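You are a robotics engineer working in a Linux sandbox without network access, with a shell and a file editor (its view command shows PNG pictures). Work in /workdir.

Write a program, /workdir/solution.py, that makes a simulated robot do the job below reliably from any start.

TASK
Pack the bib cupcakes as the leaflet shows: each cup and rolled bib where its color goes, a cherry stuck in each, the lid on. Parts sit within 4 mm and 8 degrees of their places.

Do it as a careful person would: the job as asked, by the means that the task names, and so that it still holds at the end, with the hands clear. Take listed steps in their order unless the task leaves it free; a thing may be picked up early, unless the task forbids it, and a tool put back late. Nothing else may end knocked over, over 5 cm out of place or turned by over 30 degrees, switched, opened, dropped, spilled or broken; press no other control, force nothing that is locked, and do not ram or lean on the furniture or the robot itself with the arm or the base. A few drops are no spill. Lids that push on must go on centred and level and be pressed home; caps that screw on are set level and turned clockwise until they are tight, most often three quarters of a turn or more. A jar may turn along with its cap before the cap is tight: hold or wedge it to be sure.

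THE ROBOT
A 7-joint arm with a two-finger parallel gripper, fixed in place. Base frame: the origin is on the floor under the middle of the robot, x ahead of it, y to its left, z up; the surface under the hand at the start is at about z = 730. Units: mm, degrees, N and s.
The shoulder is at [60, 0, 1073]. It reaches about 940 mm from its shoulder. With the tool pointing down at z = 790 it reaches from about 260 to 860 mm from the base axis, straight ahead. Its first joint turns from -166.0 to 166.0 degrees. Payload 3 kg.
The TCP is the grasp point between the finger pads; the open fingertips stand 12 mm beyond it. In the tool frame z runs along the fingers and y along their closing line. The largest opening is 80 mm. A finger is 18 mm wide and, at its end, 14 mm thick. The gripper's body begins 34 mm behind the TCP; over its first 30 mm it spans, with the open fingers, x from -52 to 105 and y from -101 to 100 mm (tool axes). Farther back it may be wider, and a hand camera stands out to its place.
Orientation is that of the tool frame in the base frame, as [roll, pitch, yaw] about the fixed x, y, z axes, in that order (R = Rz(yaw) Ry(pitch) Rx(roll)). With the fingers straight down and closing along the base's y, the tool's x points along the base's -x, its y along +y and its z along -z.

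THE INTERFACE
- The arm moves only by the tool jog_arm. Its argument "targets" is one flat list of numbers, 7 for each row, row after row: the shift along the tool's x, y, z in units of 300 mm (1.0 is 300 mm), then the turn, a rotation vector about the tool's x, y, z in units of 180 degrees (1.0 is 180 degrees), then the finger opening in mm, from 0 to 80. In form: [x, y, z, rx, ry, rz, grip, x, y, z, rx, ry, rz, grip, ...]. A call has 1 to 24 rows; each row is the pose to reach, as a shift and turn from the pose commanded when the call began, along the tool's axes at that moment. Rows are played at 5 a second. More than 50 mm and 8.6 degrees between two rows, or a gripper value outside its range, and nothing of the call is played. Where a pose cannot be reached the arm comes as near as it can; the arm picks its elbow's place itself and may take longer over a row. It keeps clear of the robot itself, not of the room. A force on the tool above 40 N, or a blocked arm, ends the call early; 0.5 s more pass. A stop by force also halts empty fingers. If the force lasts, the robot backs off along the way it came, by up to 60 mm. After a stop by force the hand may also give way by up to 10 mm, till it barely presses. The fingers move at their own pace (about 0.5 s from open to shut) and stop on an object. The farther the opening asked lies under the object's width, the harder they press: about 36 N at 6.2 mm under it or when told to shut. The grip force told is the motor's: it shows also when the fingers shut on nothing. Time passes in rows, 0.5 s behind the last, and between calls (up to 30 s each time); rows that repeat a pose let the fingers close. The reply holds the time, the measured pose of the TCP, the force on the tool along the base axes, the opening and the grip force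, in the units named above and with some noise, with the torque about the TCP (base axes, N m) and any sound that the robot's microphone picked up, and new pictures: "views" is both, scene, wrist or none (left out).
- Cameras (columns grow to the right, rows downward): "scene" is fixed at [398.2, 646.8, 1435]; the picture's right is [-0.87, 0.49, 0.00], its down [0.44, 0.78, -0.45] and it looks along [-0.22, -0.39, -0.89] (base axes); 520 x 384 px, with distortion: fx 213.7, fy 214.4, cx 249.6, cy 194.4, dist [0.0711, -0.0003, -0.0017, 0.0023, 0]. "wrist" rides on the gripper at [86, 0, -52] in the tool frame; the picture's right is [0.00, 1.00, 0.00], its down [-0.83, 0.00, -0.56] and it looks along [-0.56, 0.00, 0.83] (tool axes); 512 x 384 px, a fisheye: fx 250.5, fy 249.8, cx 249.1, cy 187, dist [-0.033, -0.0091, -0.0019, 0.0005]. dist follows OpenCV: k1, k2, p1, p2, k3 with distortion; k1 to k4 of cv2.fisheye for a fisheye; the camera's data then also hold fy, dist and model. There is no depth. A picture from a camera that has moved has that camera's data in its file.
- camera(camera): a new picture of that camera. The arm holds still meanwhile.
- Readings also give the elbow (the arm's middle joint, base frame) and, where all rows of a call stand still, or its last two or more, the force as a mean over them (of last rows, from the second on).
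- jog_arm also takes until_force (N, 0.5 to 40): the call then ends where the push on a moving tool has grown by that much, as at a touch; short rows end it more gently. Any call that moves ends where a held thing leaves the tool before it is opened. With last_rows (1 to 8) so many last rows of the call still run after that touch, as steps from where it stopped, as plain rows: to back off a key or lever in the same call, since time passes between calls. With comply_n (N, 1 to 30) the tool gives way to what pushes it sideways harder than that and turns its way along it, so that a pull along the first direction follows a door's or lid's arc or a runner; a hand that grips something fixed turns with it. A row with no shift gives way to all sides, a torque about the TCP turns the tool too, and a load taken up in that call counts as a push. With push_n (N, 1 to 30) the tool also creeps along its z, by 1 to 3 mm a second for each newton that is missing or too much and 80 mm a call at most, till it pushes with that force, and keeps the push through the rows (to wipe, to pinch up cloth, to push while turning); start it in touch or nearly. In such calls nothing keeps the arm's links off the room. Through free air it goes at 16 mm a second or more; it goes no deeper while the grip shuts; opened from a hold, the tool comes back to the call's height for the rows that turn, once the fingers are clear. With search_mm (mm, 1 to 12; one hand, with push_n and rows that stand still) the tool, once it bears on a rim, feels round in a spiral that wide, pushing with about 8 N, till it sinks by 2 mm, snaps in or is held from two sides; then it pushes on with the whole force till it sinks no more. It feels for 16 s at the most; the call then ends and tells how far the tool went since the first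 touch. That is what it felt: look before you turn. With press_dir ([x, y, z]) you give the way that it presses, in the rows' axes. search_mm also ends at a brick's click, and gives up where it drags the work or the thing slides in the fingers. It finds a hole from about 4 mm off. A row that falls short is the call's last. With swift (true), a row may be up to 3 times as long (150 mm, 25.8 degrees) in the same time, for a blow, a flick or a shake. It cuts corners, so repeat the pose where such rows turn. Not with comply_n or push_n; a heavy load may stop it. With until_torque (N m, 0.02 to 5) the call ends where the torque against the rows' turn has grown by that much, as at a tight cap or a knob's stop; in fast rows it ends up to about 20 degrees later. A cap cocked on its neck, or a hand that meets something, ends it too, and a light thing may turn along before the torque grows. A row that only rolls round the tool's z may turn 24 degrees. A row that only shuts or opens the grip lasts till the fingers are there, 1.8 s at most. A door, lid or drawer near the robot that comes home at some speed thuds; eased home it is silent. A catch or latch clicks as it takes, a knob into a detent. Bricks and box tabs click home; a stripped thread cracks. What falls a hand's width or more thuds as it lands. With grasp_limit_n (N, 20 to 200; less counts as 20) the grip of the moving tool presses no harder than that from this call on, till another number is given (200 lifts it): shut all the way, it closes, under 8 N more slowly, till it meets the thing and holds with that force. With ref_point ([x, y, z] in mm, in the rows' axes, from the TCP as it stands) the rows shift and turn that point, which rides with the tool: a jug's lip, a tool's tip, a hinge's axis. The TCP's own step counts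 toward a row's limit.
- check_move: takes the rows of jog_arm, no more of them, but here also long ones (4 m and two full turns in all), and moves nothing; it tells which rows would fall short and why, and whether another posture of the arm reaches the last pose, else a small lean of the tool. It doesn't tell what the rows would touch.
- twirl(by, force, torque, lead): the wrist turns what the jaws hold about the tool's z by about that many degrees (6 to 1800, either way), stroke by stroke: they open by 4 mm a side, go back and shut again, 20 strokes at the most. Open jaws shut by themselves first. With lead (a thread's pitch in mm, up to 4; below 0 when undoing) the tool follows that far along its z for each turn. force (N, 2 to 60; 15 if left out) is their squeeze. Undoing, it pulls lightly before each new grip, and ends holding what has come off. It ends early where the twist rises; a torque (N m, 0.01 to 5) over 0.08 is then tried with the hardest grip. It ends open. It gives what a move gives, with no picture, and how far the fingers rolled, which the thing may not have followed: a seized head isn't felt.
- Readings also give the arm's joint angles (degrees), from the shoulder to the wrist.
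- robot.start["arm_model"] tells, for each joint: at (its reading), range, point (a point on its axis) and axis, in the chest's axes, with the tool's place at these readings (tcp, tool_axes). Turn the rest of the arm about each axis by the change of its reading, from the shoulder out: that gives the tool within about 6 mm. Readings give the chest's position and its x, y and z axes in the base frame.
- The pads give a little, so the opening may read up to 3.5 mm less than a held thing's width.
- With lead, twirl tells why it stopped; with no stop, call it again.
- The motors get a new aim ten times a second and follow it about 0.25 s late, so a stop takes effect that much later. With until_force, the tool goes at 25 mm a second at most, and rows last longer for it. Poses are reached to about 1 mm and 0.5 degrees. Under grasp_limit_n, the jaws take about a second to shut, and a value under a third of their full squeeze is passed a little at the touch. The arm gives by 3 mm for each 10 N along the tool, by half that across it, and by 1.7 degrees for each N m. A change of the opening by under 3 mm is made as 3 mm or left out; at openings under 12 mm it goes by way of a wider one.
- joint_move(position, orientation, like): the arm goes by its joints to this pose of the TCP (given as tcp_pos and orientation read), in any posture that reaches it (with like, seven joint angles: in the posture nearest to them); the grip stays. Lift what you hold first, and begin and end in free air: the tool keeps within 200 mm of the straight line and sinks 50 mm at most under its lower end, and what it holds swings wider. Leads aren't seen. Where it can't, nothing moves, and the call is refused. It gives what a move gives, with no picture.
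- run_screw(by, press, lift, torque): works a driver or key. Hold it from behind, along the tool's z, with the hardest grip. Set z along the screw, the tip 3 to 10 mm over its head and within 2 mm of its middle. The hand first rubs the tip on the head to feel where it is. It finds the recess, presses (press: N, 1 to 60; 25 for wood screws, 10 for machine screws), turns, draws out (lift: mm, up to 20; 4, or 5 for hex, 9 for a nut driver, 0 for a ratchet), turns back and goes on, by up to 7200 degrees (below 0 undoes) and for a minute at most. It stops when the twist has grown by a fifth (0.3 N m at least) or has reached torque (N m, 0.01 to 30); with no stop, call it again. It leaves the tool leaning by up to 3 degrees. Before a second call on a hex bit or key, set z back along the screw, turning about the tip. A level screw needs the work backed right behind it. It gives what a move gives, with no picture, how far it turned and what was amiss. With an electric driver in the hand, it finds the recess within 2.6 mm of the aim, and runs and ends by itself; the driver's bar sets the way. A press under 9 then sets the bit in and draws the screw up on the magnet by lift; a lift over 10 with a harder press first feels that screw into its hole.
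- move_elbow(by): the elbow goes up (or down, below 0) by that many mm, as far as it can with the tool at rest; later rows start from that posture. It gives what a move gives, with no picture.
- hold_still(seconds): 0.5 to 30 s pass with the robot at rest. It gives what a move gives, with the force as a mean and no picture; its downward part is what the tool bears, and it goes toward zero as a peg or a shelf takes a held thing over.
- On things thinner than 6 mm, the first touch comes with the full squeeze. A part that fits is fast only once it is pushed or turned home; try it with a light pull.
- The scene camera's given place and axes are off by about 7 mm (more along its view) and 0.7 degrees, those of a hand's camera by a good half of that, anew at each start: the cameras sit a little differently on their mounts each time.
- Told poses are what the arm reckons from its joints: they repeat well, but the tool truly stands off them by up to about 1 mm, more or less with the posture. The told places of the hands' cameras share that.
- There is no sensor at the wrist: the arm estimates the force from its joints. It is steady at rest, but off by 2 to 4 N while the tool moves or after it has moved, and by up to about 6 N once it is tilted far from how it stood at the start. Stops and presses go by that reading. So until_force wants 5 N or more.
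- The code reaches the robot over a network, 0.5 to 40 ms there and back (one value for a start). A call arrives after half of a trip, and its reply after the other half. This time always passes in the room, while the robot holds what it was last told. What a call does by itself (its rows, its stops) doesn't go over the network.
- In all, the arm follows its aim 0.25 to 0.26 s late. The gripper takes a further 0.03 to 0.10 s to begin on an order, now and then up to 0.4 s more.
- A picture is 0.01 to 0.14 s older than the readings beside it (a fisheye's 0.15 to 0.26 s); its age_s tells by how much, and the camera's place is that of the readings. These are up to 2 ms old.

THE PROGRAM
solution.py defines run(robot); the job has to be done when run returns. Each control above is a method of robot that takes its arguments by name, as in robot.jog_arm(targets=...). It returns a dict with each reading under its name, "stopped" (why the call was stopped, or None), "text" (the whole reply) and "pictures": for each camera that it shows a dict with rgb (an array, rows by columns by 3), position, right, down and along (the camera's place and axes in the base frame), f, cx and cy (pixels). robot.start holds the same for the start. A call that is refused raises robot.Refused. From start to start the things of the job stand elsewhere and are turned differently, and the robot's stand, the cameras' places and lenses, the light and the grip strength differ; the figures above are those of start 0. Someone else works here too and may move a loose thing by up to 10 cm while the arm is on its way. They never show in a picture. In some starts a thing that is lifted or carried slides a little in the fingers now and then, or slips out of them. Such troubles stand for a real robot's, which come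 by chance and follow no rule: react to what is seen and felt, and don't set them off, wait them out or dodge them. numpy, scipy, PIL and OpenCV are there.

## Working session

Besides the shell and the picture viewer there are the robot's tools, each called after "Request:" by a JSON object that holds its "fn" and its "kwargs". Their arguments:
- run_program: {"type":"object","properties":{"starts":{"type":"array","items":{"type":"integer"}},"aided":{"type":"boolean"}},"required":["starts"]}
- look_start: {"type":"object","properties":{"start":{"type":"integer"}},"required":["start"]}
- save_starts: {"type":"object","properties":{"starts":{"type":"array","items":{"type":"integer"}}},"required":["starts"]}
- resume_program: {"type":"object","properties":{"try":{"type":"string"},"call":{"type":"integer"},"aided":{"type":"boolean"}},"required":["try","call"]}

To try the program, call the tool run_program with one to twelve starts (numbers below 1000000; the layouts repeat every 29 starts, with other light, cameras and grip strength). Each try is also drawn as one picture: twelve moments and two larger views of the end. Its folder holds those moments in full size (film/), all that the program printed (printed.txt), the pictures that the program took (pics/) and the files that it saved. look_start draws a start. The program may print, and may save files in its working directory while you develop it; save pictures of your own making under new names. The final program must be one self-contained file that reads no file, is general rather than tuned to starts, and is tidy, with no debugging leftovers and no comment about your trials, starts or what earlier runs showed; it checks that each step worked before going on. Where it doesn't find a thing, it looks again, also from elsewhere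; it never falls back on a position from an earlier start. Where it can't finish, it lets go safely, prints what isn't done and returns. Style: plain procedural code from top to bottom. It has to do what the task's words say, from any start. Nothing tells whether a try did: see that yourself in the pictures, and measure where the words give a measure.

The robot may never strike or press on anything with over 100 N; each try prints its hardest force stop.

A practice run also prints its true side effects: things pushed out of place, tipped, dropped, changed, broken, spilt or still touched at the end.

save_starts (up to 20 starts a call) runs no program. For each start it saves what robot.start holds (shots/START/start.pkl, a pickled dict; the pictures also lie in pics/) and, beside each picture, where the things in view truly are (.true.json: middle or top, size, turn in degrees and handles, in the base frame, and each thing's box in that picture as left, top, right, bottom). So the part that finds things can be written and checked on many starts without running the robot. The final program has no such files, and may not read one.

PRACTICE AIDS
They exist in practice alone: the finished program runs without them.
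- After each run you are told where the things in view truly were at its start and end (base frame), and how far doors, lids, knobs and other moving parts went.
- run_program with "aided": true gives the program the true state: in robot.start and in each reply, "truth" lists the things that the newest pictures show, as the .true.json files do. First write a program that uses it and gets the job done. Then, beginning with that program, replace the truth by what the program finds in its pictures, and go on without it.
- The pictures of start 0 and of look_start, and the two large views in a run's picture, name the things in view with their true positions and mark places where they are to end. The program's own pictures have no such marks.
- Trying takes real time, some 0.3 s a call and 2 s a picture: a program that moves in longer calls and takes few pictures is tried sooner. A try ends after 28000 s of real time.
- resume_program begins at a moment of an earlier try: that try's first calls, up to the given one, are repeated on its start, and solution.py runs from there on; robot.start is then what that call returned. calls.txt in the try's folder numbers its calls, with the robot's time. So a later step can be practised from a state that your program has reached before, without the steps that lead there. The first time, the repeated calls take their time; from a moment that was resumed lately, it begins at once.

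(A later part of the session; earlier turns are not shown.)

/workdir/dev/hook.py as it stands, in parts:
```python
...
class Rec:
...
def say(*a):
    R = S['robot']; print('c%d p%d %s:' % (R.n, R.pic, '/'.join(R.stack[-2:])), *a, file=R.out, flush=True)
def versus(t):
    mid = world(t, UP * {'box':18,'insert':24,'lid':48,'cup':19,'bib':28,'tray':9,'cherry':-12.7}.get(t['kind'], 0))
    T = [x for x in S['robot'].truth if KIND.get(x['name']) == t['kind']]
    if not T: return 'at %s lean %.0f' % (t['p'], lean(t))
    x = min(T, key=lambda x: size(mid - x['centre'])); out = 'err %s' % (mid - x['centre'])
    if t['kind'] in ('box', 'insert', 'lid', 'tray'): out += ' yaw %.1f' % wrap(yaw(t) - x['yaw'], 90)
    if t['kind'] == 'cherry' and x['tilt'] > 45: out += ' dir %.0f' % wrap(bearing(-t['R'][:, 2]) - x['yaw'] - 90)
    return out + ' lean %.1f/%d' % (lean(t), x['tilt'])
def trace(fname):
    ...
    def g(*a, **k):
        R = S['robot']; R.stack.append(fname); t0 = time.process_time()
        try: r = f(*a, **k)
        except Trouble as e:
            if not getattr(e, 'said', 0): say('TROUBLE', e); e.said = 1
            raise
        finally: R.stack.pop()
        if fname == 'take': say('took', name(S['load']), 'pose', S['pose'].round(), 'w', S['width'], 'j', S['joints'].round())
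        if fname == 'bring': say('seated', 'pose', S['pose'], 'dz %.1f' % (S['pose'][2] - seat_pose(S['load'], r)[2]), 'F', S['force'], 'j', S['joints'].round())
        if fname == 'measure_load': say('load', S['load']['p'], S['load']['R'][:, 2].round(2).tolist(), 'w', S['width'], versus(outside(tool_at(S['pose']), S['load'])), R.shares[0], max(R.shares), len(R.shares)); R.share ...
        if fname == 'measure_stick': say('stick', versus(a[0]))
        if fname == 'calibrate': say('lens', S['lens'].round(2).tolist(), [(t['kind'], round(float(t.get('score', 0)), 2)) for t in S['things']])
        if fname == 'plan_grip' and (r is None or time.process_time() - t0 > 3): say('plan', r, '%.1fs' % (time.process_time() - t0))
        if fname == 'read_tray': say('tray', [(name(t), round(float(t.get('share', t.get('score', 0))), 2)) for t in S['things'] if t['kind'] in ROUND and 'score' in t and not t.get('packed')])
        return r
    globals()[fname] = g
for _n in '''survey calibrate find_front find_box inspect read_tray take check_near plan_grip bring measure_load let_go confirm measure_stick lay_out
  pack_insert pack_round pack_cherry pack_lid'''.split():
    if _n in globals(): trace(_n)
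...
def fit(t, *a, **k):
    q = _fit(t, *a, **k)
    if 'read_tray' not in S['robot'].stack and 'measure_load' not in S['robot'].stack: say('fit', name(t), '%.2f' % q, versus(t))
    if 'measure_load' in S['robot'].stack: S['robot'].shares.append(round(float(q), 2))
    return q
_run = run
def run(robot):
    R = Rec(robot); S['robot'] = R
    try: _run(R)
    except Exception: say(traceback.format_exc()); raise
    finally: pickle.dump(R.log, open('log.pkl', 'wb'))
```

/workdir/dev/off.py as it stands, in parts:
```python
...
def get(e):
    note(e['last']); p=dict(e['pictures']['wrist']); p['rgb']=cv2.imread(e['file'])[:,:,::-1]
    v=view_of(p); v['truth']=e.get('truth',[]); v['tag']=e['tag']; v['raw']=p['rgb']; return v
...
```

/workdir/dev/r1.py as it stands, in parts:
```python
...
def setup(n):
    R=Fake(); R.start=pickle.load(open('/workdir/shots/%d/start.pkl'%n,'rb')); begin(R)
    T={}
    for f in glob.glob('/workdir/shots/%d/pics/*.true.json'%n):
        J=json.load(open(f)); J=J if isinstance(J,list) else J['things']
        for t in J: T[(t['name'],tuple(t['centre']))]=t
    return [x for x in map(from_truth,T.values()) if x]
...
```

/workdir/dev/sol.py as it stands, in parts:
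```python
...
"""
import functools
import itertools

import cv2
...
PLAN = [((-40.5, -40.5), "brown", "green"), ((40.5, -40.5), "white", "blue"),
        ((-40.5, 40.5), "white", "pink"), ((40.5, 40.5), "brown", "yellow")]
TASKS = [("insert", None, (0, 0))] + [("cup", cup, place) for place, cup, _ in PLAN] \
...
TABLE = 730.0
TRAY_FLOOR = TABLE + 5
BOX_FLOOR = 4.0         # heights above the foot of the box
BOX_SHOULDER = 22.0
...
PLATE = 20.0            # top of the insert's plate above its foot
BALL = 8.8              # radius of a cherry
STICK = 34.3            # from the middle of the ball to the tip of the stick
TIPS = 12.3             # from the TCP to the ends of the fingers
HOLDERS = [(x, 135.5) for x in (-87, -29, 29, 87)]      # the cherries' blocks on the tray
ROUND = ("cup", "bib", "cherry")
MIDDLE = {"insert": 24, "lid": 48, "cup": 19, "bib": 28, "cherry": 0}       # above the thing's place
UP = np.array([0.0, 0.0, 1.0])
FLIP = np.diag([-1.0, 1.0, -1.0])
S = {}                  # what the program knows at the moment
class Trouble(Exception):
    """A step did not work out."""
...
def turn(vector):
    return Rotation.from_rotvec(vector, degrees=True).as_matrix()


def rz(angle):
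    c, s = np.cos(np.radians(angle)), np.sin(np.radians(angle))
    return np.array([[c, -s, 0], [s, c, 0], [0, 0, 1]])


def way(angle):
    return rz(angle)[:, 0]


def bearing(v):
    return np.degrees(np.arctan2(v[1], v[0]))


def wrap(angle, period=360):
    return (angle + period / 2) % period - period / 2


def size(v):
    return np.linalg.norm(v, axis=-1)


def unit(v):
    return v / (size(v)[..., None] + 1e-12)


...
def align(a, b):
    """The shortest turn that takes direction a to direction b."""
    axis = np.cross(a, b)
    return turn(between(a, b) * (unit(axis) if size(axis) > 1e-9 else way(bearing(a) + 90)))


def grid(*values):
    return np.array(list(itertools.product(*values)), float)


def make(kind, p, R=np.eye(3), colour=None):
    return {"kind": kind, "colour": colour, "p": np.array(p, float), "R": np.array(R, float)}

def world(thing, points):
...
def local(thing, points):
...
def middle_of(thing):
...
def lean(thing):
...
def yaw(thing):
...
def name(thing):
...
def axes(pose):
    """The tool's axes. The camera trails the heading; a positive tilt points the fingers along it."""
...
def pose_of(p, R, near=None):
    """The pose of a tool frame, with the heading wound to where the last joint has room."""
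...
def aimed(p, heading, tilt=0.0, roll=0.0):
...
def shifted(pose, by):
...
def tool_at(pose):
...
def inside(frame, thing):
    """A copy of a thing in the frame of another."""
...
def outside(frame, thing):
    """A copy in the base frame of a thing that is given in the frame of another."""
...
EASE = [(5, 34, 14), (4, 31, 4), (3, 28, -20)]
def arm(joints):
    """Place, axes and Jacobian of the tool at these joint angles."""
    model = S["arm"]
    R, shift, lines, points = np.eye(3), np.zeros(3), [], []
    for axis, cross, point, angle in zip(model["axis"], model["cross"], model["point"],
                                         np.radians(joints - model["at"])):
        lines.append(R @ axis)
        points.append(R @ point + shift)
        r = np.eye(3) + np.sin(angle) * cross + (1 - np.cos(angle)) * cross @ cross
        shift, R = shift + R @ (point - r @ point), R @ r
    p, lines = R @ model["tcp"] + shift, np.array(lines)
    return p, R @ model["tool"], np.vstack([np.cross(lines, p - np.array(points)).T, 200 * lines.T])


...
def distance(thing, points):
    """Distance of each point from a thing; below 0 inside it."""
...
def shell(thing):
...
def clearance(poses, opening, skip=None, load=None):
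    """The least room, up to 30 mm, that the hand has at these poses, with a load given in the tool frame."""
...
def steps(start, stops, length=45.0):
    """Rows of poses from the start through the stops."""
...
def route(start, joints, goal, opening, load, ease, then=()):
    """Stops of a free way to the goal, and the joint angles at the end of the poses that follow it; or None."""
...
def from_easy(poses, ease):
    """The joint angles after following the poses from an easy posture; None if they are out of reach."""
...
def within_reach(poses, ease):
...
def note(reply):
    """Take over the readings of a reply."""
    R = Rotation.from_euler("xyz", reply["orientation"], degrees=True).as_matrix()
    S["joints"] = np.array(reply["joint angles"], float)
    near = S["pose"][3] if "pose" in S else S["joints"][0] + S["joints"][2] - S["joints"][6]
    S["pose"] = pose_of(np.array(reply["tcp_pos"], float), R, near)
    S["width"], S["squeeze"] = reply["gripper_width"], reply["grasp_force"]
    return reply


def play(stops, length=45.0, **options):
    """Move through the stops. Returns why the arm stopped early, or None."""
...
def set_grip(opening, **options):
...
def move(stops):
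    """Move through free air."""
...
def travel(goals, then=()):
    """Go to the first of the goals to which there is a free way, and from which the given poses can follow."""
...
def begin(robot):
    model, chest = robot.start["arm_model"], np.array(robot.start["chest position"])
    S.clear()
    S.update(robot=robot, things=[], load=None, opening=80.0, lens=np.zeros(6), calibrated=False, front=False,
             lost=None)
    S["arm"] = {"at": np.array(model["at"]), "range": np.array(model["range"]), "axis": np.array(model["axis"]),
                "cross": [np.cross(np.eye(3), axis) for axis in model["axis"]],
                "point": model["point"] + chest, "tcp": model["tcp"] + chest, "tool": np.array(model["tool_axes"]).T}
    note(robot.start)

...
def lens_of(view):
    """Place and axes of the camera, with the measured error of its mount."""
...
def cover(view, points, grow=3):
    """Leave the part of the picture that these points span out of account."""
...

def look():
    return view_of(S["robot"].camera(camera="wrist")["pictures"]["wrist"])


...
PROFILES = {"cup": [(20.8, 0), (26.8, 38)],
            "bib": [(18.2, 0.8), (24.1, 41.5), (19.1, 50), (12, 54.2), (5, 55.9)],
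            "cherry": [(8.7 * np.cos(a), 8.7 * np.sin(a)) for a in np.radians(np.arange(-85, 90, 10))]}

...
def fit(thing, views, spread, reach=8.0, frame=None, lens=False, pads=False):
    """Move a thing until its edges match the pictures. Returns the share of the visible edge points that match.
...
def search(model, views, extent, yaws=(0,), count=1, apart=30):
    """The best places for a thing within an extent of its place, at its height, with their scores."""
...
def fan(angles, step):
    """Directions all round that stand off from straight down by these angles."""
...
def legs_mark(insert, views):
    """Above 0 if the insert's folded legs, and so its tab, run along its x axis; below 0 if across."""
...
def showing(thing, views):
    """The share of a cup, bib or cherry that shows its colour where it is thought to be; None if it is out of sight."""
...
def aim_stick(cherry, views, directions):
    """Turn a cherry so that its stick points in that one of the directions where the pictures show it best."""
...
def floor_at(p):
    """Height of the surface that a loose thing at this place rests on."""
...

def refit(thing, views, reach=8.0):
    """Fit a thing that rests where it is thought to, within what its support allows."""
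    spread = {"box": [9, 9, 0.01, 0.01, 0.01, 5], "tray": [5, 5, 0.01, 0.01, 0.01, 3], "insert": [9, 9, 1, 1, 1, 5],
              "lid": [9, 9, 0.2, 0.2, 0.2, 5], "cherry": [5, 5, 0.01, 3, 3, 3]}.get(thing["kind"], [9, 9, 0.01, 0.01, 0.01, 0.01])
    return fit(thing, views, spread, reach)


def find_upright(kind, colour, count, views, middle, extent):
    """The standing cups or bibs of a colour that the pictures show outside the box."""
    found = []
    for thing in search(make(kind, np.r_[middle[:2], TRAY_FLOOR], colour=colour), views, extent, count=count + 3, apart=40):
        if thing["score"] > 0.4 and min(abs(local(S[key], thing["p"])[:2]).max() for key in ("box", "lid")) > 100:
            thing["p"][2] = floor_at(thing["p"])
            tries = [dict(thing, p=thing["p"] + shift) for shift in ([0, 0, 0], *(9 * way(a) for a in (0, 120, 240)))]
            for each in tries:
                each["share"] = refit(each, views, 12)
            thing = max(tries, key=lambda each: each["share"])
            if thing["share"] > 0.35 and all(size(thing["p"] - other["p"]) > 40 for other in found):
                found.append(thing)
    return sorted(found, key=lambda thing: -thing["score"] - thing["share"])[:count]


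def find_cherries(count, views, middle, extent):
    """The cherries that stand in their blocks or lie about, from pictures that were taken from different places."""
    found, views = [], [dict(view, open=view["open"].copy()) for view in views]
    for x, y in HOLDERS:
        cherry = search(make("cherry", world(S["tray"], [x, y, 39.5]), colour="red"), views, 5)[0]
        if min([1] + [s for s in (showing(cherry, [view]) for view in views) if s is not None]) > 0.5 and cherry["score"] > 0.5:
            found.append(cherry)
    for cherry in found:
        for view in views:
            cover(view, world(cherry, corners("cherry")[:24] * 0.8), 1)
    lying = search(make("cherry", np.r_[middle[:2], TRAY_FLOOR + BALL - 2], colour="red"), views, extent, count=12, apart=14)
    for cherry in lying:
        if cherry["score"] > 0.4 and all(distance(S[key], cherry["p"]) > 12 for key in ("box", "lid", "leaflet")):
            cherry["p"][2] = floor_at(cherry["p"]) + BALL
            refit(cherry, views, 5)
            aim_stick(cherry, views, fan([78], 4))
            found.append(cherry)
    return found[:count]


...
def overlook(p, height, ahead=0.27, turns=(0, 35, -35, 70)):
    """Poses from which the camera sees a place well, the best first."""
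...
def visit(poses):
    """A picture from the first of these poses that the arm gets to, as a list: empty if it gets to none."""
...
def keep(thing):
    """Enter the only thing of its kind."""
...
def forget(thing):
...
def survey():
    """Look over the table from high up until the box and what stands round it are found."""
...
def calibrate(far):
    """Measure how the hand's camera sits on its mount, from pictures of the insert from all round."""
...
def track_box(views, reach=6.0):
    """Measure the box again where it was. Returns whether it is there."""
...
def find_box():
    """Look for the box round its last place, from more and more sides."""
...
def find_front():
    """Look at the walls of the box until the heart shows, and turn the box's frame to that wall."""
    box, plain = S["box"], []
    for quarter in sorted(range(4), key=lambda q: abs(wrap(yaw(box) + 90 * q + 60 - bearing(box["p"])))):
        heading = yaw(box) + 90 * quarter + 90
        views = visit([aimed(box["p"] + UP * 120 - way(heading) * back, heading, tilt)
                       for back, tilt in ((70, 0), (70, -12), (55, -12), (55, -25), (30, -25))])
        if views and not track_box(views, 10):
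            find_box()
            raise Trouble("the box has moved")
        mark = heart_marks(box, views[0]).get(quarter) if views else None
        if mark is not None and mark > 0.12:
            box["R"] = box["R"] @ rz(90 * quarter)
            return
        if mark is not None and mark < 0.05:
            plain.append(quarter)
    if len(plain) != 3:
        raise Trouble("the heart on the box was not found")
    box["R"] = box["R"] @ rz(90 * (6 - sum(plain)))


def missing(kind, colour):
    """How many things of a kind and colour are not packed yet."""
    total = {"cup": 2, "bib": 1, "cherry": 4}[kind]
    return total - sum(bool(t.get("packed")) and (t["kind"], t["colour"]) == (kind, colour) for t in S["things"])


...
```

View /workdir/dev/a.png

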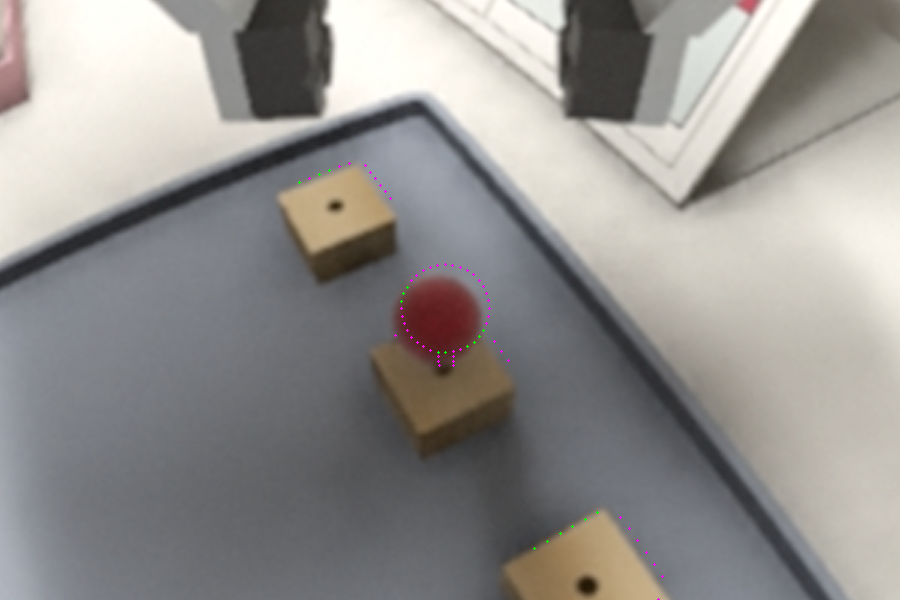

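```bash
cd /workdir; python - <<'E'
def sub(f,a,b):
    s=open(f).read(); assert s.count(a)==1,(f,a,s.count(a)); open(f,'w').write(s.replace(a,b))
def cut(f,a,b,new):
    s=open(f).read(); i=s.index(a); j=s.index(b,i) if b else len(s); open(f,'w').write(s[:i]+new+s[j:])
a='src/a_head.py'; b='src/b_move.py'; c='src/c_see.py'; d='src/d_find.py'
sub(a,'import functools\nimport itertools\n','import collections\nimport functools\nimport itertools\nimport time\n')
sub(c,'''[(8.7 * np.cos(a), 8.7 * np.sin(a)) for''','''[(BALL * np.cos(a), BALL * np.sin(a)) for''')
sub(c,'''def look():
''','''def look():
    time.sleep(0.4)     # pictures come late: this one is to show the arm at rest
''')
cut(d,'def refit(','def find_cherries(','''def refit(thing, views, reach=8.0):
    """Fit a thing that rests where it is thought to, within what its support allows."""
    spread = {"tray": [5, 5, 0.01, 0.01, 0.01, 3], "insert": [9, 9, 1, 1, 1, 5], "lid": [9, 9, 0.2, 0.2, 0.2, 5],
              "cherry": [5, 5, 0.01, 3, 3, 3]}.get(thing["kind"], [9, 9, 0.01, 0.01, 0.01, 5])
    thing["share"] = fit(thing, views, spread, reach)
    return thing["share"]


def posed(thing, middle, heading, angle):
    """A copy of a round thing with its middle at a place and its axis leaning by an angle towards a heading."""
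    R = rz(heading) @ turn([0, angle, 0])
    return dict(thing, R=R, p=middle - R[:, 2] * MIDDLE[thing["kind"]])


def rested(thing):
    """A copy of a round thing, raised or lowered until it touches the tray or the table."""
    angle = np.radians(lean(thing))
    height = max(r * np.sin(angle) - z * np.cos(angle) for r, z in PROFILES[thing["kind"]])
    return dict(thing, p=np.r_[thing["p"][:2], floor_at(middle_of(thing)) + height])


def find_loose(kind, colour, count, views, middle, extent):
    """The cups or bibs of a colour that the pictures show standing or lying outside the box."""
    found = []
    for thing in search(make(kind, np.r_[middle[:2], TRAY_FLOOR], colour=colour), views, extent, count=count + 3, apart=40):
        if thing["score"] > 0.4 and min(abs(local(S[key], thing["p"])[:2]).max() for key in ("box", "lid")) > 100:
            upright = [rested(dict(thing, p=thing["p"] + shift)) for shift in (0, *(9 * way(a) for a in (0, 120, 240)))]
            best = max(upright, key=lambda each: refit(each, views, 12))
            if best["share"] < 0.7 and len(found) < count:
                lying = [rested(posed(thing, middle_of(thing), heading, 81)) for heading in range(0, 360, 30)]
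                best = max([best] + lying, key=lambda each: refit(each, views, 12) - 0.12 * (lean(each) > 45))
            if best["share"] > 0.35 and all(size(middle_of(best) - middle_of(other)) > 35 for other in found):
                found.append(best)
    return sorted(found, key=lambda thing: -thing["score"] - thing["share"])[:count]


''')
sub(d,'''            box["R"] = box["R"] @ rz(90 * quarter)
            return
''','''            break
''')
sub(d,'''    if len(plain) != 3:
        raise Trouble("the heart on the box was not found")
    box["R"] = box["R"] @ rz(90 * (6 - sum(plain)))
''','''    else:
        if len(plain) != 3:
            raise Trouble("the heart on the box was not found")
        quarter = 6 - sum(plain)
    box["R"] = box["R"] @ rz(90 * quarter)
    S["front"] = True
''')
cut(d,'def missing(',None,'''def find_flat(kind):
    """Look for the insert or the lid round its last place, where it may lie askew on something."""
    old, views = S[kind], []
    place = np.r_[old["p"][:2], TABLE]
    for aside in 0, 150, -150:
        views += visit(overlook(place + way(bearing(place) + 90) * aside, 270))
        if len(views) > 1:
            starts = [search(make(kind, place + UP * z), views, 220, range(0, 90, 3))[0] for z in (5, 22, 40)]
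            thing = max(starts, key=lambda start: start["score"])
            for reach in 14, 6:
                share = fit(thing, views, [10, 10, 10, 8, 8, 5], reach)
            if thing["score"] > 0.35 and share > 0.55:
                if kind == "insert" and legs_mark(thing, views) < 0:
                    thing["R"] = thing["R"] @ rz(90)
                keep(thing)
                return thing
    raise Trouble("the %s was not found" % kind)


def sort_of(thing):
    return thing["kind"], thing["colour"]


def missing(sort):
    """How many things of a kind and colour are not packed yet."""
    return sum(task[:2] == sort for task in open_tasks())


def read_tray(sort):
    """Look over the tray afresh and enter what is on it. Returns the loose things of one kind and colour."""
    views, found = [], []
    for angle, ahead, height in (0, 0.27, 225), (70, 0.1, 215), (-45, 0.27, 260), (140, 0.2, 300):
        views += visit(overlook(S["tray"]["p"] + UP * 5, height, ahead, [angle, angle * 0.7 + 15]))
        if len(views) < (2 if sort[0] == "cherry" else 1):
            continue
        tray = search(S["tray"], views, 130, range(-30, 31, 2))[0]
        if tray["score"] > 1 and refit(tray, views) > 0.3:
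            keep(tray)
        S["things"] = [thing for thing in S["things"] if thing["kind"] not in ROUND or thing.get("packed")]
        middle, complete = S["tray"]["p"], True
        for other in [("bib", bib) for _, _, bib in PLAN] + [("cup", "brown"), ("cup", "white")]:
            found = find_loose(*other, missing(other), views, middle, 290) if missing(other) else []
            complete &= len(found) == missing(other) and all(lean(thing) < 45 for thing in found)
            S["things"] += found
        if sort[0] == "cherry":
            S["things"] += find_cherries(missing(sort), views, middle, 290)
        else:
            S["things"] += [make("cherry", world(S["tray"], [x, y, 39.5]), colour="red") for x, y in HOLDERS]
        found = [thing for thing in S["things"] if sort_of(thing) == sort and not thing.get("packed")]
        if found and (complete or len(views) > 1):
            break
    return found


def views_round(p, height, ahead=0.0):
    """Pictures of a place from two sides."""
    S["opening"] = 80.0
    views = visit(overlook(p, height, ahead, [np.clip(S["pose"][3] - bearing(p), -40, 130), 45, 0]))
    first = S["pose"][3] - bearing(p)
    side = 1 if first < 45 else -1
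    return views + visit(overlook(p, height, ahead, [first + side * angle for angle in (100, 70, -70, 45)]))


def examine(thing):
    """Find a round thing's place and attitude afresh from two sides, whatever it rests on. Returns the pictures."""
    middle, kind = middle_of(thing), thing["kind"]
    views = views_round(middle, 75 if kind == "cherry" else 110)
    if len(views) < 2:
        raise Trouble("no way to look at the %s" % name(thing))
    if kind == "cherry":
        best = max((search(dict(thing, p=middle + UP * z, R=np.eye(3)), views, 20)[0] for z in range(-12, 13, 3)),
                   key=lambda each: each["score"])
        fit(best, views, [4, 4, 4, 0.01, 0.01, 0.01], 4)
        best["mark"] = aim_stick(best, views, fan(range(36, 111, 4), 4))
        if best["mark"] < 0.45:
            best["R"] = np.eye(3)
    else:
        starts = [dict(thing)] + [posed(thing, middle, heading, angle) for angle, step in ((0, 360), (40, 60), (81, 30))
                                  for heading in range(0, 360, step)]
        for start, reach in itertools.product(starts, (12, 4)):
            start["share"] = fit(start, views, [8, 8, 8, 12, 12, 12], reach, make("frame", middle_of(start)))
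        best = max(starts, key=lambda start: start["share"])
    if (best["score"] if kind == "cherry" else best["share"]) < 0.5:
        raise Trouble("the %s is not where it was" % name(thing))
    thing.update(best)
    return views


def find_fallen(sort, place):
    """Look for a round thing near a place, also in the box and on other things."""
    place = np.r_[place[:2], TRAY_FLOOR]
    views = views_round(place, 240, 0.2)
    for view, thing in itertools.product(views, S["things"]):
        if sort_of(thing) == sort:
            cover(view, shell(thing), 1)
    heights = range(4, 72, 8) if sort[0] == "cherry" else range(-5, 50, 12)
    spots = [spot for z in heights if views
             for spot in search(make(sort[0], place + UP * z, colour=sort[1]), views, 240, count=3)
             if spot["score"] > 0.3 and min(distance(S[key], middle_of(spot)) for key in ("box", "lid", "leaflet")) > 5]
    for _ in range(3):
        if spots:
            thing = max(spots, key=lambda spot: spot["score"])
            spots = [spot for spot in spots if size(spot["p"] - thing["p"]) > 35]
            S["things"].append(thing)
            try:
                examine(thing)
                return thing
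            except Trouble:
                forget(thing)
    raise Trouble("no %s was found" % name(make(sort[0], place, colour=sort[1])))


def measure_stick(cherry):
    """Find which way the stick of a lying cherry points, from both of its sides."""
    planes = []
    for angles in (90, 60, 120), (-90, -60, -120), (0,), (180,):
        headings = [bearing(cherry["R"][:, 2]) + angle - bearing(cherry["p"]) for angle in angles]
        for view in visit(overlook(cherry["p"], 70, 0, headings)) if len(planes) < 2 else []:
            cherry["p"] = search(dict(cherry, R=np.eye(3)), [view], 12)[0]["p"]
            refit(cherry, [view], 3)
            if aim_stick(cherry, [view], fan([78], 4)) < 0.2 or refit(cherry, [view], 2) < 0.5:
                raise Trouble("the cherry is not where it was")
            planes.append(unit(np.cross(lens_of(view)[0] - cherry["p"], cherry["R"][:, 2])))
    if len(planes) == 2 and size(np.cross(*planes)) > 0.3:
        axis = unit(np.cross(*planes))
        cherry["R"] = align(UP, axis * np.sign(axis @ cherry["R"][:, 2]))
    if 70 < lean(cherry) < 85 and abs(rested(cherry)["p"][2] - cherry["p"][2]) < 3:
        cherry.update(rested(posed(cherry, cherry["p"], bearing(cherry["R"][:, 2]), 78)))
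''')
E
cat > src/e_job.py <<'E'


# ---------------------------------------------------------------- taking and setting down

# For each kind: tilts of the hand and openings to take it with, grip force, widths that show it is held, opening that
# lets it go, how far over its seat it is looked at, how far it may be left to sink by itself, and the step between
# the turns in which it may sit.
HANDLING = {
    "insert": {"tilts": [0, -10, -20, 10], "openings": [34], "force": 30, "widths": (0.3, 4.5), "release": 20,
               "hover": 42, "drop": 0, "step": 180},
    "cup": {"tilts": [0, -8, -16, 8, 16], "openings": [20, 15], "force": 24, "widths": (0.6, 8), "release": 13,
            "hover": 42, "drop": 2, "step": 15},
    "bib": {"tilts": [0, -8, -16, 8, 16], "openings": [68, 58], "force": 30, "widths": (38, 50), "release": 55,
            "hover": 44, "drop": 7, "step": 15},
    "cherry": {"tilts": [0, -15, 15, -30], "openings": [34, 26, 23], "force": 30, "widths": (13, 19), "release": 28,
               "hover": 38, "drop": 7, "step": 15},
    "lid": {"tilts": [0, 8, 14, 20, 25, 30, -10], "openings": [40], "force": 200, "widths": (14, 20), "release": 34,
            "hover": 66, "drop": 0, "step": 90},
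}
# Tilts of the hand for a thing that lies on its side: to set it upright, and only to lay it elsewhere.
RIGHTING = {"cup": [-48, -43, -53], "bib": [-41, -46, -36], "cherry": [-39, -45, -33, -51]}
SHIFTING = {"cup": [-26, -34, 24], "bib": [0, -12, -24], "cherry": [0, -12, -24]}
BACK = 62.0             # how far before a grip the hand stops to look
LIFT = 85.0


def lying(thing):
    return lean(thing) > 45


def grips(thing, tilts):
    """Poses in which the hand can take a thing, each with a cost."""
    kind, options = thing["kind"], []
    if kind == "cherry" and lying(thing):
        for tilt in tilts:
            low = TIPS * np.cos(np.radians(tilt)) + 9 * abs(np.sin(np.radians(tilt)))
            angles = (0, -12, 12, -24, 24) if tilt else [a + b for a in (0, -15, 15, -30, 30, -45, 45) for b in (0, 180)]
            for angle, aside in itertools.product(angles, (0,) if tilt else (0, -4, 4)):
                heading = bearing(thing["R"][:, 2]) + angle
                pose = aimed(thing["p"] + UP * (low + 1.6 - BALL) + way(heading) * aside, heading, tilt)
                options.append((abs(tilt - tilts[0]) / 8 + abs(wrap(angle, 180)) / 12 + abs(aside) / 3, pose))
        return options
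    turns = [(abs(tilt) / 10, heading, tilt) for tilt in tilts for heading in range(0, 360, HANDLING[kind]["step"])]
    if kind in ROUND and lying(thing):
        thing = posed(thing, middle_of(thing), bearing(thing["R"][:, 2]), lean(thing))
        turns = [(number / 2, heading, tilt + sign * lean(thing)) for number, tilt in enumerate(tilts)
                 for heading, sign in ((0, 1), (180, -1)) if abs(tilt + sign * lean(thing)) < (60 if kind == "cup" else 100)]
    for cost, heading, tilt in turns:
        R = thing["R"] @ axes([0, 0, 0, heading, tilt, 0])
        if kind == "cup":
            for side in -1, 1:
                wall = world(thing, UP * 37.5 + side * 26 * way(heading + 90) - way(heading) * tilt / 10)
                options.append((cost, pose_of(wall, turn(-9.5 * side * thing["R"] @ way(heading)) @ R)))
        else:
            heights = {"insert": (PLATE + 19, PLATE + 27), "bib": (45, 49.5), "cherry": (2,), "lid": (99.8,)}[kind]
            options += [(cost + 4 * number, pose_of(world(thing, UP * height), R)) for number, height in enumerate(heights)]
    return options


def in_hand(thing, pose):
    """A thing in the frame of the tool; a round one is turned about its axis to face as the tool does."""
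    load = inside(tool_at(pose), thing)
    if load["kind"] in ROUND:
        load["R"] = align(-UP, load["R"][:, 2]) @ FLIP
    return load


def seat_pose(load, goal):
    R = goal["R"] @ load["R"].T
    return pose_of(goal["p"] - R @ load["p"], R)


def tightness(room):
    return 0.3 * max(0, 10 - room)


def plan_drop(load, goals, start, joints, ease):
    """The number of the best of the goals that the arm can bring its load to; None if there is none."""
    how, options = HANDLING[load["kind"]], []
    for number, goal in enumerate(goals):
        seat = seat_pose(load, goal)
        room = clearance([shifted(seat, UP * how["drop"])], how["release"])
        if room > 1:
            options.append((tightness(room) * 3 + abs(seat[3] - start[3]) / 200, number, seat))
    for _, number, seat in sorted(options, key=lambda option: option[0]):
        hover = shifted(seat, UP * how["hover"])
        if within_reach([hover, seat], ease) and route(start, joints, hover, how["widths"][1], load, ease, [seat]):
            return number
    return None


def before(grip, back=BACK):
    return shifted(grip, -back * axes(grip)[:, 2])


def plan_grip(thing, tilts, goals, eases=EASE):
    """The best grip and opening from which the thing can be brought to one of the goals; None if there is none."""
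    options = []
    for cost, grip in grips(thing, tilts):
        for number, opening in enumerate(HANDLING[thing["kind"]]["openings"]):
            room = clearance([before(grip, back) for back in (0, 4, 8, 13, 20, 30, 45, BACK)], opening, skip=thing)
            if room > 1.5:
                options.append((cost + number + tightness(room) + abs(grip[3] - S["pose"][3]) / 100, grip, opening))
            if room > 7:
                break
    for ease in eases:
        for _, grip, opening in sorted(options, key=lambda option: option[0]):
            lifted = shifted(grip, UP * LIFT)
            if within_reach([before(grip), grip, lifted], ease):
                found = route(S["pose"], S["joints"], before(grip), opening, None, ease, [grip, lifted])
                forget(thing)
                works = found and (not goals or plan_drop(in_hand(thing, grip), goals, lifted, found[1], ease) is not None)
                S["things"].append(thing)
                if works:
                    return grip, opening
    return None


def check_near(thing, view):
    """Measure a thing again from close by, and make sure that its neighbours are where they were."""
    if thing["kind"] == "cherry":
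        thing["p"] = search(dict(thing, R=np.eye(3)), [view], 12)[0]["p"]
    if refit(thing, [view], 8) < 0.4 or (thing["kind"] in ROUND and (showing(thing, [view]) or 0) < 0.5):
        raise Trouble("the %s is not where it was" % name(thing))
    for other in S["things"]:
        if other["kind"] in ("cup", "bib") and not other.get("packed") and size(other["p"] - thing["p"]) < 170:
            seen = showing(other, [view])
            if seen is not None and seen < 0.25:
                raise Trouble("the %s has moved" % name(other))


def take(thing, tilts, goals):
    """Go to a thing, look at it once more, grip it and lift it."""
    how, looked = HANDLING[thing["kind"]], None
    for _ in range(5):
        found = plan_grip(thing, tilts, goals)
        if found is None:
            raise Trouble("no way to take the %s" % name(thing))
        grip, S["opening"] = found
        if looked is not None and size(before(grip)[:3] - looked[:3]) < 7 and abs(grip - looked)[3:].max() < 7:
            break
        if not travel([before(grip)], [grip]):
            raise Trouble("no way to the %s" % name(thing))
        looked = S["pose"]
        check_near(thing, look())
    else:
        raise Trouble("the %s does not stay in its place" % name(thing))
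    move([before(grip)])
    if play([before(grip, 12)], 20, until_force=7) or play([grip], 2, until_force=6):
        if size(S["pose"][:3] - grip[:3]) > 2.5:
            play([before(grip)])
            raise Trouble("the hand met something on its way to the %s" % name(thing))
    set_grip(0, grasp_limit_n=how["force"])
    if not how["widths"][0] < S["width"] < how["widths"][1]:
        set_grip(found[1])
        play([before(grip)])
        raise Trouble("the grip on the %s failed" % name(thing))
    forget(thing)
    S["load"], S["taken"], S["lost"] = in_hand(thing, S["pose"]), grip, None
    centred = [0, 1] if thing["kind"] == "cup" else [1]
    S["load"]["p"][centred] = in_hand(thing, grip)["p"][centred]
    play([shifted(S["pose"], UP * 16)], 4)
    check_grip()
    move([shifted(grip, UP * LIFT)])


def holding():
    low, high = HANDLING[S["load"]["kind"]]["widths"]
    return low < S["width"] < high and S["squeeze"] > 10


def check_grip():
    if not holding():
        raise Trouble("the %s has slipped out of the hand" % name(S["load"]))


def measure_load():
    """Look how the load sits in the hand. Returns the picture, for what it shows beside the load."""
    check_grip()
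    view, load, kind = look(), S["load"], S["load"]["kind"]
    spread = {"cherry": [1.5, 0.5, 1.5, 3, 3, 3], "insert": [3, 0.5, 3, 1, 4, 1], "lid": [2, 0.5, 2, 1, 3, 1],
              "cup": [1, 0.5, 2, 1, 3, 0.5], "bib": [2, 0.3, 2, 0.5, 3, 0.01]}[kind]
    best, least = outside(view["tool"], load), 0.35
    for angle, x, z in [(0, 0, 0)] + list(itertools.product((0, -12, 12), (0, -4, 4), (0, 5))):
        held = outside(view["tool"], outside(make("slide", [x, 0, z], turn([0, angle, 0])), load))
        if kind == "cherry" and least > 0.35:
            fit(held, [view], spread[:3] + [0.01] * 3, 6, view["tool"])
            aim_stick(held, [view], fan(range(0, 17 + abs(angle), 2), 2) @ held["R"].T)
        share = fit(held, [view], spread, 4, view["tool"])
        if share > least:
            best, least = held, share + 0.12
        if least > (0.97 if kind == "cherry" else 0.75):
            break
    S["load"] = in_hand(best, S["pose"])
    if kind != "lid":
        cover(view, shell(best))
    return view


def lower(seat, kind):
    """Lower the load to its seat, feeling for what is in the way. Returns whether it got there."""
    how = HANDLING[kind]
    move([shifted(seat, UP * how["hover"])])
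    for _ in range(how["drop"]):
        if min(clearance([seat], opening) for opening in (S["width"], how["release"])) < 1.2:
            seat = shifted(seat, UP)
    play([shifted(seat, -UP * (0.5 if kind in ROUND else 3))], max(2, how["hover"] / 21), until_force=6)
    if S["pose"][2] < seat[2] + 2.5:
        return True
    check_grip()
    move([shifted(S["pose"], UP * 10)])
    return False


def bring(task):
    """Carry the load over its place, look again at both and lower it until it sits."""
    kind, number, jams = task[0], None, 0
    for _ in range(8):
        check_grip()
        for ease in EASE:
            number = plan_drop(S["load"], goals_of(task), S["pose"], S["joints"], ease) if number is None else number
        if number is None:
            raise Trouble("no way to set the %s down" % name(S["load"]))
        planned = seat_pose(S["load"], goals_of(task)[number])
        if not travel([shifted(planned, UP * HANDLING[kind]["hover"])], [planned]):
            raise Trouble("no way to carry the %s" % name(S["load"]))
        view = measure_load()
        if not track_box([view], 5) and (kind != "insert" or jams):
            find_box()
            number = None
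            continue
        if kind in ("cup", "cherry"):
            support = dict(under(task))
            if fit(support, [view], [2, 2, 0.01, 0.01, 0.01, 1], 3) > 0.5:
                under(task).update(support)
        seat = seat_pose(S["load"], goals_of(task)[number])
        if size(seat[:3] - planned[:3]) < 6:
            aside = way(seat[3] + (0, 0, 180, 90, -90)[jams % 5]) * (jams > 0) * (2.2 if kind == "cherry" else 1.4)
            if lower(shifted(seat, aside), kind):
                return
            jams += 1
    raise Trouble("the %s does not go into its place" % name(S["load"]))


def let_go(place, task=None):
    """Open the fingers and draw the hand up. Returns the thing, which is entered at a place as packed or loose."""
    thing, S["load"] = dict(S["load"], p=place["p"], R=place["R"], packed=task), None
    S["things"].append(thing)
    if thing["kind"] not in ROUND:
        keep(thing)
    set_grip(max(HANDLING[thing["kind"]]["release"], S["width"] + 9))
    play([before(S["pose"], 14) if lying(thing) else shifted(S["pose"], UP * 16)], 4)
    move([shifted(S["pose"], UP * 35)])
    return thing


def set_down(seat):
    """Lower the load from above a pose until it rests, and let it go."""
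    play([shifted(seat, -UP)], 2, until_force=6)
    return let_go(outside(tool_at(S["pose"]), S["load"]))


def put_back():
    """Set the load down where it was taken; if there is no way there, where it is."""
    seat = S["taken"]
    if not travel([shifted(seat, UP * up) for up in (40, 70)], [seat]):
        seat = shifted(S["pose"], UP * (TABLE - shell(outside(tool_at(S["pose"]), S["load"]))[:, 2].min()))
    S["lost"] = set_down(seat)


# ---------------------------------------------------------------- things that lie on their side

def room_at(points, skip):
    return np.min([distance(thing, points) for thing in S["things"] if thing is not skip], 0)


def lay_out(thing):
    """Lay a thing on a free part of the tray, with its foot towards the robot. Returns it as it lies there."""
    take(thing, SHIFTING[thing["kind"]], None)
    load, held = S["load"], outside(tool_at(S["pose"]), S["load"])
    spots = world(S["tray"], grid(range(-80, 81, 20), range(-140, 81, 20), [5 + BALL]))
    costs = abs(size(spots[:, :2]) - 620) - 8 * np.minimum(room_at(spots, None), 80)
    for spot, angle in itertools.product(spots[costs.argsort()[:6]], (20, 45, -5, 70)):
        place = dict(held, R=rz(bearing(spot) + angle - bearing(held["R"][:, 2])) @ held["R"])
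        place["p"] = spot - place["R"][:, 2] * MIDDLE[thing["kind"]]
        seat = seat_pose(load, rested(place))
        if clearance([seat], HANDLING[thing["kind"]]["release"] + 2, load=load) > 2 and travel([shifted(seat, UP * 40)], [seat]):
            return set_down(seat)
    raise Trouble("no place to lay the %s down" % name(thing))


def sweep(cherry):
    """With the shut fingers, push a cherry that lies against something out into the open."""
    ball, tip, options = cherry["p"], world(cherry, -UP * STICK), []
    least = min(BALL, room_at(ball, cherry)) - 0.7
    for heading, length in itertools.product(yaw(S["tray"]) + np.arange(0, 360, 15), (16, 24, 34, 44)):
        path = np.linspace(2, length, 12)[:, None] * way(heading)
        room = room_at(ball + path, cherry)
        if room.min() > least:
            cost = length / 8 - min(room[-1], 34) + 6 * (room_at(tip + path, cherry).min() < 1)
            for (angle, half), aside in itertools.product(((0, 9), (180, 9), (90, 14.2), (-90, 14.2)), (0, -3, 3)):
                start = ball - way(heading) * (BALL + half + 3) + way(heading + 90) * aside + UP * (TIPS + 1.4)
                options.append((cost + half / 3 + abs(aside), aimed(start, heading + angle), way(heading) * (length + 3)))
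    for _, start, push in sorted(options, key=lambda option: option[0]):
        end, over = shifted(start, push), shifted(start, UP * 50)
        if clearance(steps(start, [end], 4), 0, skip=cherry) > 1.2 and clearance(steps(over, [start], 5), 0) > 1.2:
            S["opening"] = 0.0
            if travel([over], [start, end]):
                play([start], 3, until_force=6) or play([end], 3, until_force=6)
                play([shifted(S["pose"], UP * 12 - unit(push) * 3)], 4)
                move([shifted(S["pose"], UP * 40)])
                cherry["p"] = ball + push
                return cherry
    raise Trouble("the cherry cannot be freed")


def make_ready(thing, task):
    """Measure a thing that lies on its side, and shift it until the hand can take it so as to set it upright."""
    kind = thing["kind"]
    for attempt in range(6):
        if attempt or kind != "cherry":
            examine(thing)
        if kind == "cherry" and lying(thing):
            measure_stick(thing)
        if not lying(thing) or plan_grip(thing, RIGHTING[kind], goals_of(task), EASE[:2 + attempt // 2]):
            return thing
        if kind == "cherry" and not plan_grip(thing, SHIFTING[kind], None):
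            thing = sweep(thing)
        else:
            thing = lay_out(thing)
    raise Trouble("no way to set the %s upright" % name(thing))


# ---------------------------------------------------------------- the steps of the leaflet

def packed():
    return {thing["packed"]: thing for thing in S["things"] if thing.get("packed")}


def open_tasks():
    return [task for task in TASKS if task not in packed()]


def under(task):
    """The packed thing that takes a cup, bib or cherry."""
    kind = {"cup": "insert", "bib": "cup", "cherry": "bib"}[task[0]]
    return next(thing for done, thing in packed().items() if done[0] == kind and done[2] in (task[2], (0, 0)))


def goals_of(task):
    """The place of a thing in the box, in each of the turns in which it may sit there."""
    kind, box = task[0], S["box"]
    if kind == "cherry":
        p = world(under(task), UP * 55.5) + UP * 11.2
    elif kind in ROUND:
        holes = world(S["insert"], grid([-40.5, 40.5], [-40.5, 40.5], [0]))
        p = holes[size(holes - world(box, [*task[2], 0])).argmin()]
        p[2] = TABLE + BOX_FLOOR + (3 if kind == "bib" else 0)
    else:
        p = world(box, UP * (BOX_FLOOR if kind == "insert" else BOX_SHOULDER))
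    return [make("goal", p, rz(yaw(box) + angle)) for angle in range(0, 360, HANDLING[kind]["step"])]


def sits(thing, task):
    """Whether a thing is in its place."""
    goal = dict(thing, **{key: goals_of(task)[0][key] for key in "pR"})
    askew = 0 if thing["kind"] in ROUND else abs(wrap(yaw(thing) - yaw(goal), HANDLING[thing["kind"]]["step"]))
    return size(middle_of(thing) - middle_of(goal)) < 3.8 and max(lean(thing), askew) < 7.5


def inspect():
    """A picture of the box from above, which is measured again in it."""
    S["opening"] = 80.0
    box = S["box"]
    nearest = np.clip(S["pose"][3] - bearing(box["p"]), -30, 110)
    views = visit(overlook(box["p"] + UP * 60, 95, 0, [nearest, 45, 0]))
    if not track_box(views):
        find_box()
        views = visit(overlook(box["p"] + UP * 60, 95, 0))
    return views


def confirm(thing):
    """Make sure that a thing that was set down sits in its place; if not, it counts as loose again."""
    task = thing["packed"]
    if thing["kind"] != "cherry" and refit(thing, inspect(), 4) > 0.5 and sits(thing, task):
        return
    thing["packed"], S["lost"] = None, thing
    if thing["kind"] in ROUND:
        track_box(examine(thing))
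    else:
        thing = find_flat(thing["kind"])
    if not sits(thing, task):
        raise Trouble("the %s is not in its place" % name(thing))
    thing["packed"], S["lost"] = task, None


def choose(task):
    """Find the thing that is to be packed next."""
    kind, sort = task[0], task[:2]
    if kind not in ROUND:
        views = inspect()
        for thing in packed().values():
            seen = showing(thing, views) if thing["kind"] == "cherry" else None
            if seen is not None and seen < 0.4:
                confirm(thing)
        return S[kind] if S["lost"] is None else find_flat(kind)
    found = read_tray(sort)
    if not found or (S["lost"] is not None and len(found) < missing(sort)):
        return find_fallen(sort, (S["lost"] or S["tray"])["p"])
    if kind == "cherry":
        return min(found, key=lambda thing: (lying(thing), -room_at(thing["p"], thing)))
    return min(found, key=lambda thing: (not lying(thing), abs(size(thing["p"][:2]) - 620)))


def pack(task):
    """One step of the leaflet: take a thing, set it in its place and check it."""
    kind = task[0]
    if S["load"] is None:
        thing = choose(task)
        if sits(thing, task):
            thing["packed"], S["lost"] = task, None
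            return
        if kind in ROUND and lying(thing):
            thing = make_ready(thing, task)
        take(thing, RIGHTING[kind] if kind in ROUND and lying(thing) else HANDLING[kind]["tilts"], goals_of(task))
        if kind == "cherry":
            measure_load()
    bring(task)
    if kind == "lid":
        play([shifted(S["pose"], -UP * 6)], 1, until_force=12)
    held = outside(tool_at(S["pose"]), S["load"])
    confirm(let_go(min(goals_of(task), key=lambda goal: abs(wrap(yaw(goal) - yaw(held)))), task))


def recover(task, failures):
    """After a step that failed: see whether the load is still held, get the hand clear and look round again."""
    if S["load"] is not None:
        set_grip(0)
        if not holding():
            S["lost"], S["load"] = outside(tool_at(S["pose"]), S["load"]), None
            if task[0] not in ROUND:
                keep(make(task[0], np.r_[middle_of(S["lost"])[:2], TABLE + 20], rz(yaw(S["lost"]))))
    elif task[0] not in ROUND and S["front"]:
        S["lost"] = S[task[0]]
    if S["pose"][2] < TABLE + 150:
        play([shifted(S["pose"], UP * (TABLE + 150 - S["pose"][2]))], 20)
    if S["load"] is not None and failures % 2 == 0:
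        put_back()
    if S["load"] is None and S["front"] and failures % 3 == 0:
        find_box()
        find_flat("lid")


def attempt(step, *details):
    """Carry out a step. Returns whether it worked."""
    try:
        step(*details)
        return True
    except (Trouble, S["robot"].Refused) as trouble:
        print("Trouble: %s." % trouble)
        return False


def work_on(task):
    if not S["calibrated"]:
        calibrate(survey())
    if not S["front"]:
        find_front()
    pack(task)


def withdraw():
    if S["load"] is not None:
        put_back()
    S["opening"] = 80.0
    angle = bearing(S["pose"])
    if not travel([aimed(way(angle) * reach + UP * (TABLE + 260), angle + 30) for reach in (560, 480, 640)]):
        move([shifted(S["pose"], UP * 60)])


def run(robot):
    begin(robot)
    failures = collections.Counter()
    while open_tasks() and max(failures.values(), default=0) < 9:
        task = open_tasks()[0]
        if not attempt(work_on, task):
            failures[task] += 1
            attempt(recover, task, failures[task])
    attempt(withdraw)
    for kind, colour, place in open_tasks():
        print("Not done: the %s at %s in the box." % (name({"kind": kind, "colour": colour}), place))
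    if not open_tasks():
        print("The box is packed.")
E
python - <<'E'
f='/workdir/dev/hook.py'; s=open(f).read()
s=s.replace('''        if fname == 'bring': say('seated', 'pose', S['pose'], 'dz %.1f' % (S['pose'][2] - seat_pose(S['load'], r)[2]), 'F', S['force'], 'j', S['joints'].round())''',
'''        if fname == 'lower': say('seated' if r else 'JAM', 'pose', S['pose'], 'dz %.1f' % (S['pose'][2] - a[0][2]), 'j', S['joints'].round())
        if fname in ('examine', 'find_flat'): t = a[0] if fname == 'examine' else r; say(fname, name(t), t['p'], versus(t), {k: round(float(t[k]), 2) for k in ('score', 'share', 'mark') if k in t})
        if fname == 'sweep': say('swept to', r['p'])''')
s=s.replace('''measure_stick lay_out
  pack_insert pack_round pack_cherry pack_lid''','''measure_stick lay_out
  lower examine find_flat find_fallen sweep put_back recover withdraw''')
s=s.replace('''if 'read_tray' not in S['robot'].stack and 'measure_load' not in S['robot'].stack: say''','''if not {'read_tray', 'measure_load', 'examine', 'measure_stick'} & set(S['robot'].stack): say''')
s=s.replace('''[(name(t), round(''','''[(name(t) + '*' * int(lying(t)), round(''')
s=s.replace('''_run = run
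''','''_run = run
RESUME = None
if RESUME:
    import base64, zlib
    _begin = begin
    def begin(robot):
        old, arm_model = pickle.loads(zlib.decompress(base64.b64decode(RESUME)))
        robot.start = dict(arm_model, **robot.start); start = robot.start
        robot.start = dict(start, **arm_model); _begin(robot); S.update(old)
        for kind in ('box', 'tray', 'insert', 'lid', 'leaflet'): S[kind] = next((t for t in S['things'] if t['kind'] == kind), S[kind])
        if 'orientation' in start: note(start)
''')
open(f,'w').write(s)
E
cat > dev/mk.sh <<'E'
#!/bin/bash
# mk.sh [clean | resume RUN CALL]: build solution.py from src (with the dev hook unless "clean")
cd /workdir; if [ "$1" = clean ]; then cat src/*.py > solution.py; else cat src/*.py dev/hook.py > solution.py; fi
if [ "$1" = resume ]; then python - "$2" "$3" <<'P'
import sys,pickle,base64,zlib
L=pickle.load(open('/workdir/runs/%s/log.pkl'%sys.argv[1],'rb')); old=L[int(sys.argv[2])]['S']
start={k:L[0][k] for k in ('arm_model','chest position','orientation','joint angles','tcp_pos','gripper_width','grasp_force')}
s=open('solution.py').read().replace('RESUME = None','RESUME = %r'%base64.b64encode(zlib.compress(pickle.dumps((old,start)))).decode()); open('solution.py','w').write(s)
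P
fi
python -m pyflakes solution.py 2>/dev/null | head; python -c "import ast;ast.parse(open('/workdir/solution.py').read())"; wc -l solution.py
E
dev/mk.sh; cd dev; cat > r3.py <<'E'
# offline: sweep plans for tight cherries
from r1 import *
import sol
def one(n):
    T=setup(n); g=lambda k:[t for t in T if t['kind']==k]
    if not g('tray') or not g('box'): return n,None
    S['tray']=g('tray')[0]; S['things']=[S['tray'],g('box')[0]]+[c for c in g('cherry') if lying(c)]; out=[]
    S['pose']=aimed(S['tray']['p']+UP*220,bearing(S['tray']['p'])); S['joints']=from_easy([S['pose']],EASE[2])
    sol.play=lambda *a,**k:None; sol.move=lambda *a,**k:None
    for c in g('cherry'):
        if lying(c):
            t0=time.time(); r=[local(S['tray'],c['p'])[:2].round().tolist()]
            for k in range(3):
                if plan_grip(c,SHIFTING['cherry'],None): r.append('ok'); break
                p=c['p'].copy()
                try: sweep(c); r.append((local(S['tray'],c['p'])-local(S['tray'],p))[:2].round().tolist())
                except Trouble as e: r.append('STUCK'); break
            out.append((r,'%.0fs'%(time.time()-t0))); forget(c)
    return n,out
if __name__=='__main__':
    for r in Pool(2).map(one,range(29)): print(*r)
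E
python r3.py
```

```text
1714 solution.py
0 [([[97.0, 73.0], 'ok'], '0s'), ([[62.0, 40.0], 'ok'], '0s')]
1 None
2 [([[-112.0, 116.0], [23.0, -41.0], 'ok'], '1s'), ([[-34.0, 109.0], [-27.0, -0.0], 'ok'], '1s'), ([[72.0, 32.0], 'ok'], '0s'), ([[41.0, 99.0], 'ok'], '0s')]
3 None
4 None
5 [([[74.0, 82.0], 'STUCK'], '11s'), ([[-67.0, 111.0], 'STUCK'], '3s'), ([[7.0, 108.0], 'STUCK'], '2s'), ([[-22.0, 98.0], 'ok'], '0s')]
6 [([[65.0, 26.0], 'ok'], '0s')]
7 [([[-23.0, 45.0], 'ok'], '0s'), ([[-23.0, 86.0], 'ok'], '0s'), ([[-88.0, 24.0], 'ok'], '0s'), ([[111.0, 102.0], [-24.0, -41.0], 'ok'], '0s')]
8 [([[90.0, -44.0], 'ok'], '0s')]
9 [([[-111.0, -116.0], [27.0, 0.0], 'ok'], '0s')]
10 [([[63.0, 33.0], 'ok'], '0s'), ([[63.0, 60.0], 'ok'], '0s'), ([[116.0, 69.0], 'ok'], '0s')]
11 [([[99.0, -66.0], 'ok'], '0s')]
12 [([[62.0, 51.0], 'ok'], '0s'), ([[57.0, 117.0], 'ok'], '0s')]
13 [([[2.0, 82.0], 'ok'], '0s'), ([[-24.0, 12.0], 'ok'], '0s')]
14 None
15 None
16 None
17 [([[0.0, 109.0], 'ok'], '0s'), ([[87.0, 38.0], 'ok'], '0s'), ([[78.0, 87.0], 'ok'], '0s')]
18 None
19 None
20 [([[-98.0, 84.0], 'ok'], '0s'), ([[-6.0, 103.0], 'ok'], '0s')]
21 [([[-112.0, 104.0], 'ok'], '0s'), ([[114.0, 43.0], [-26.0, 7.0], 'ok'], '1s'), ([[2.0, 126.0], [-0.0, -37.0], 'ok'], '1s'), ([[42.0, 84.0], 'ok'], '0s')]
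22 [([[72.0, 74.0], 'ok'], '0s')]
23 [([[67.0, 89.0], 'ok'], '1s'), ([[73.0, 25.0], 'ok'], '0s')]
24 [([[90.0, 53.0], 'ok'], '0s')]
25 None
26 None
27 None
28 [([[59.0, 10.0], 'ok'], '0s'), ([[60.0, -49.0], 'ok'], '0s'), ([[12.0, 104.0], 'STUCK'], '5s')]
```

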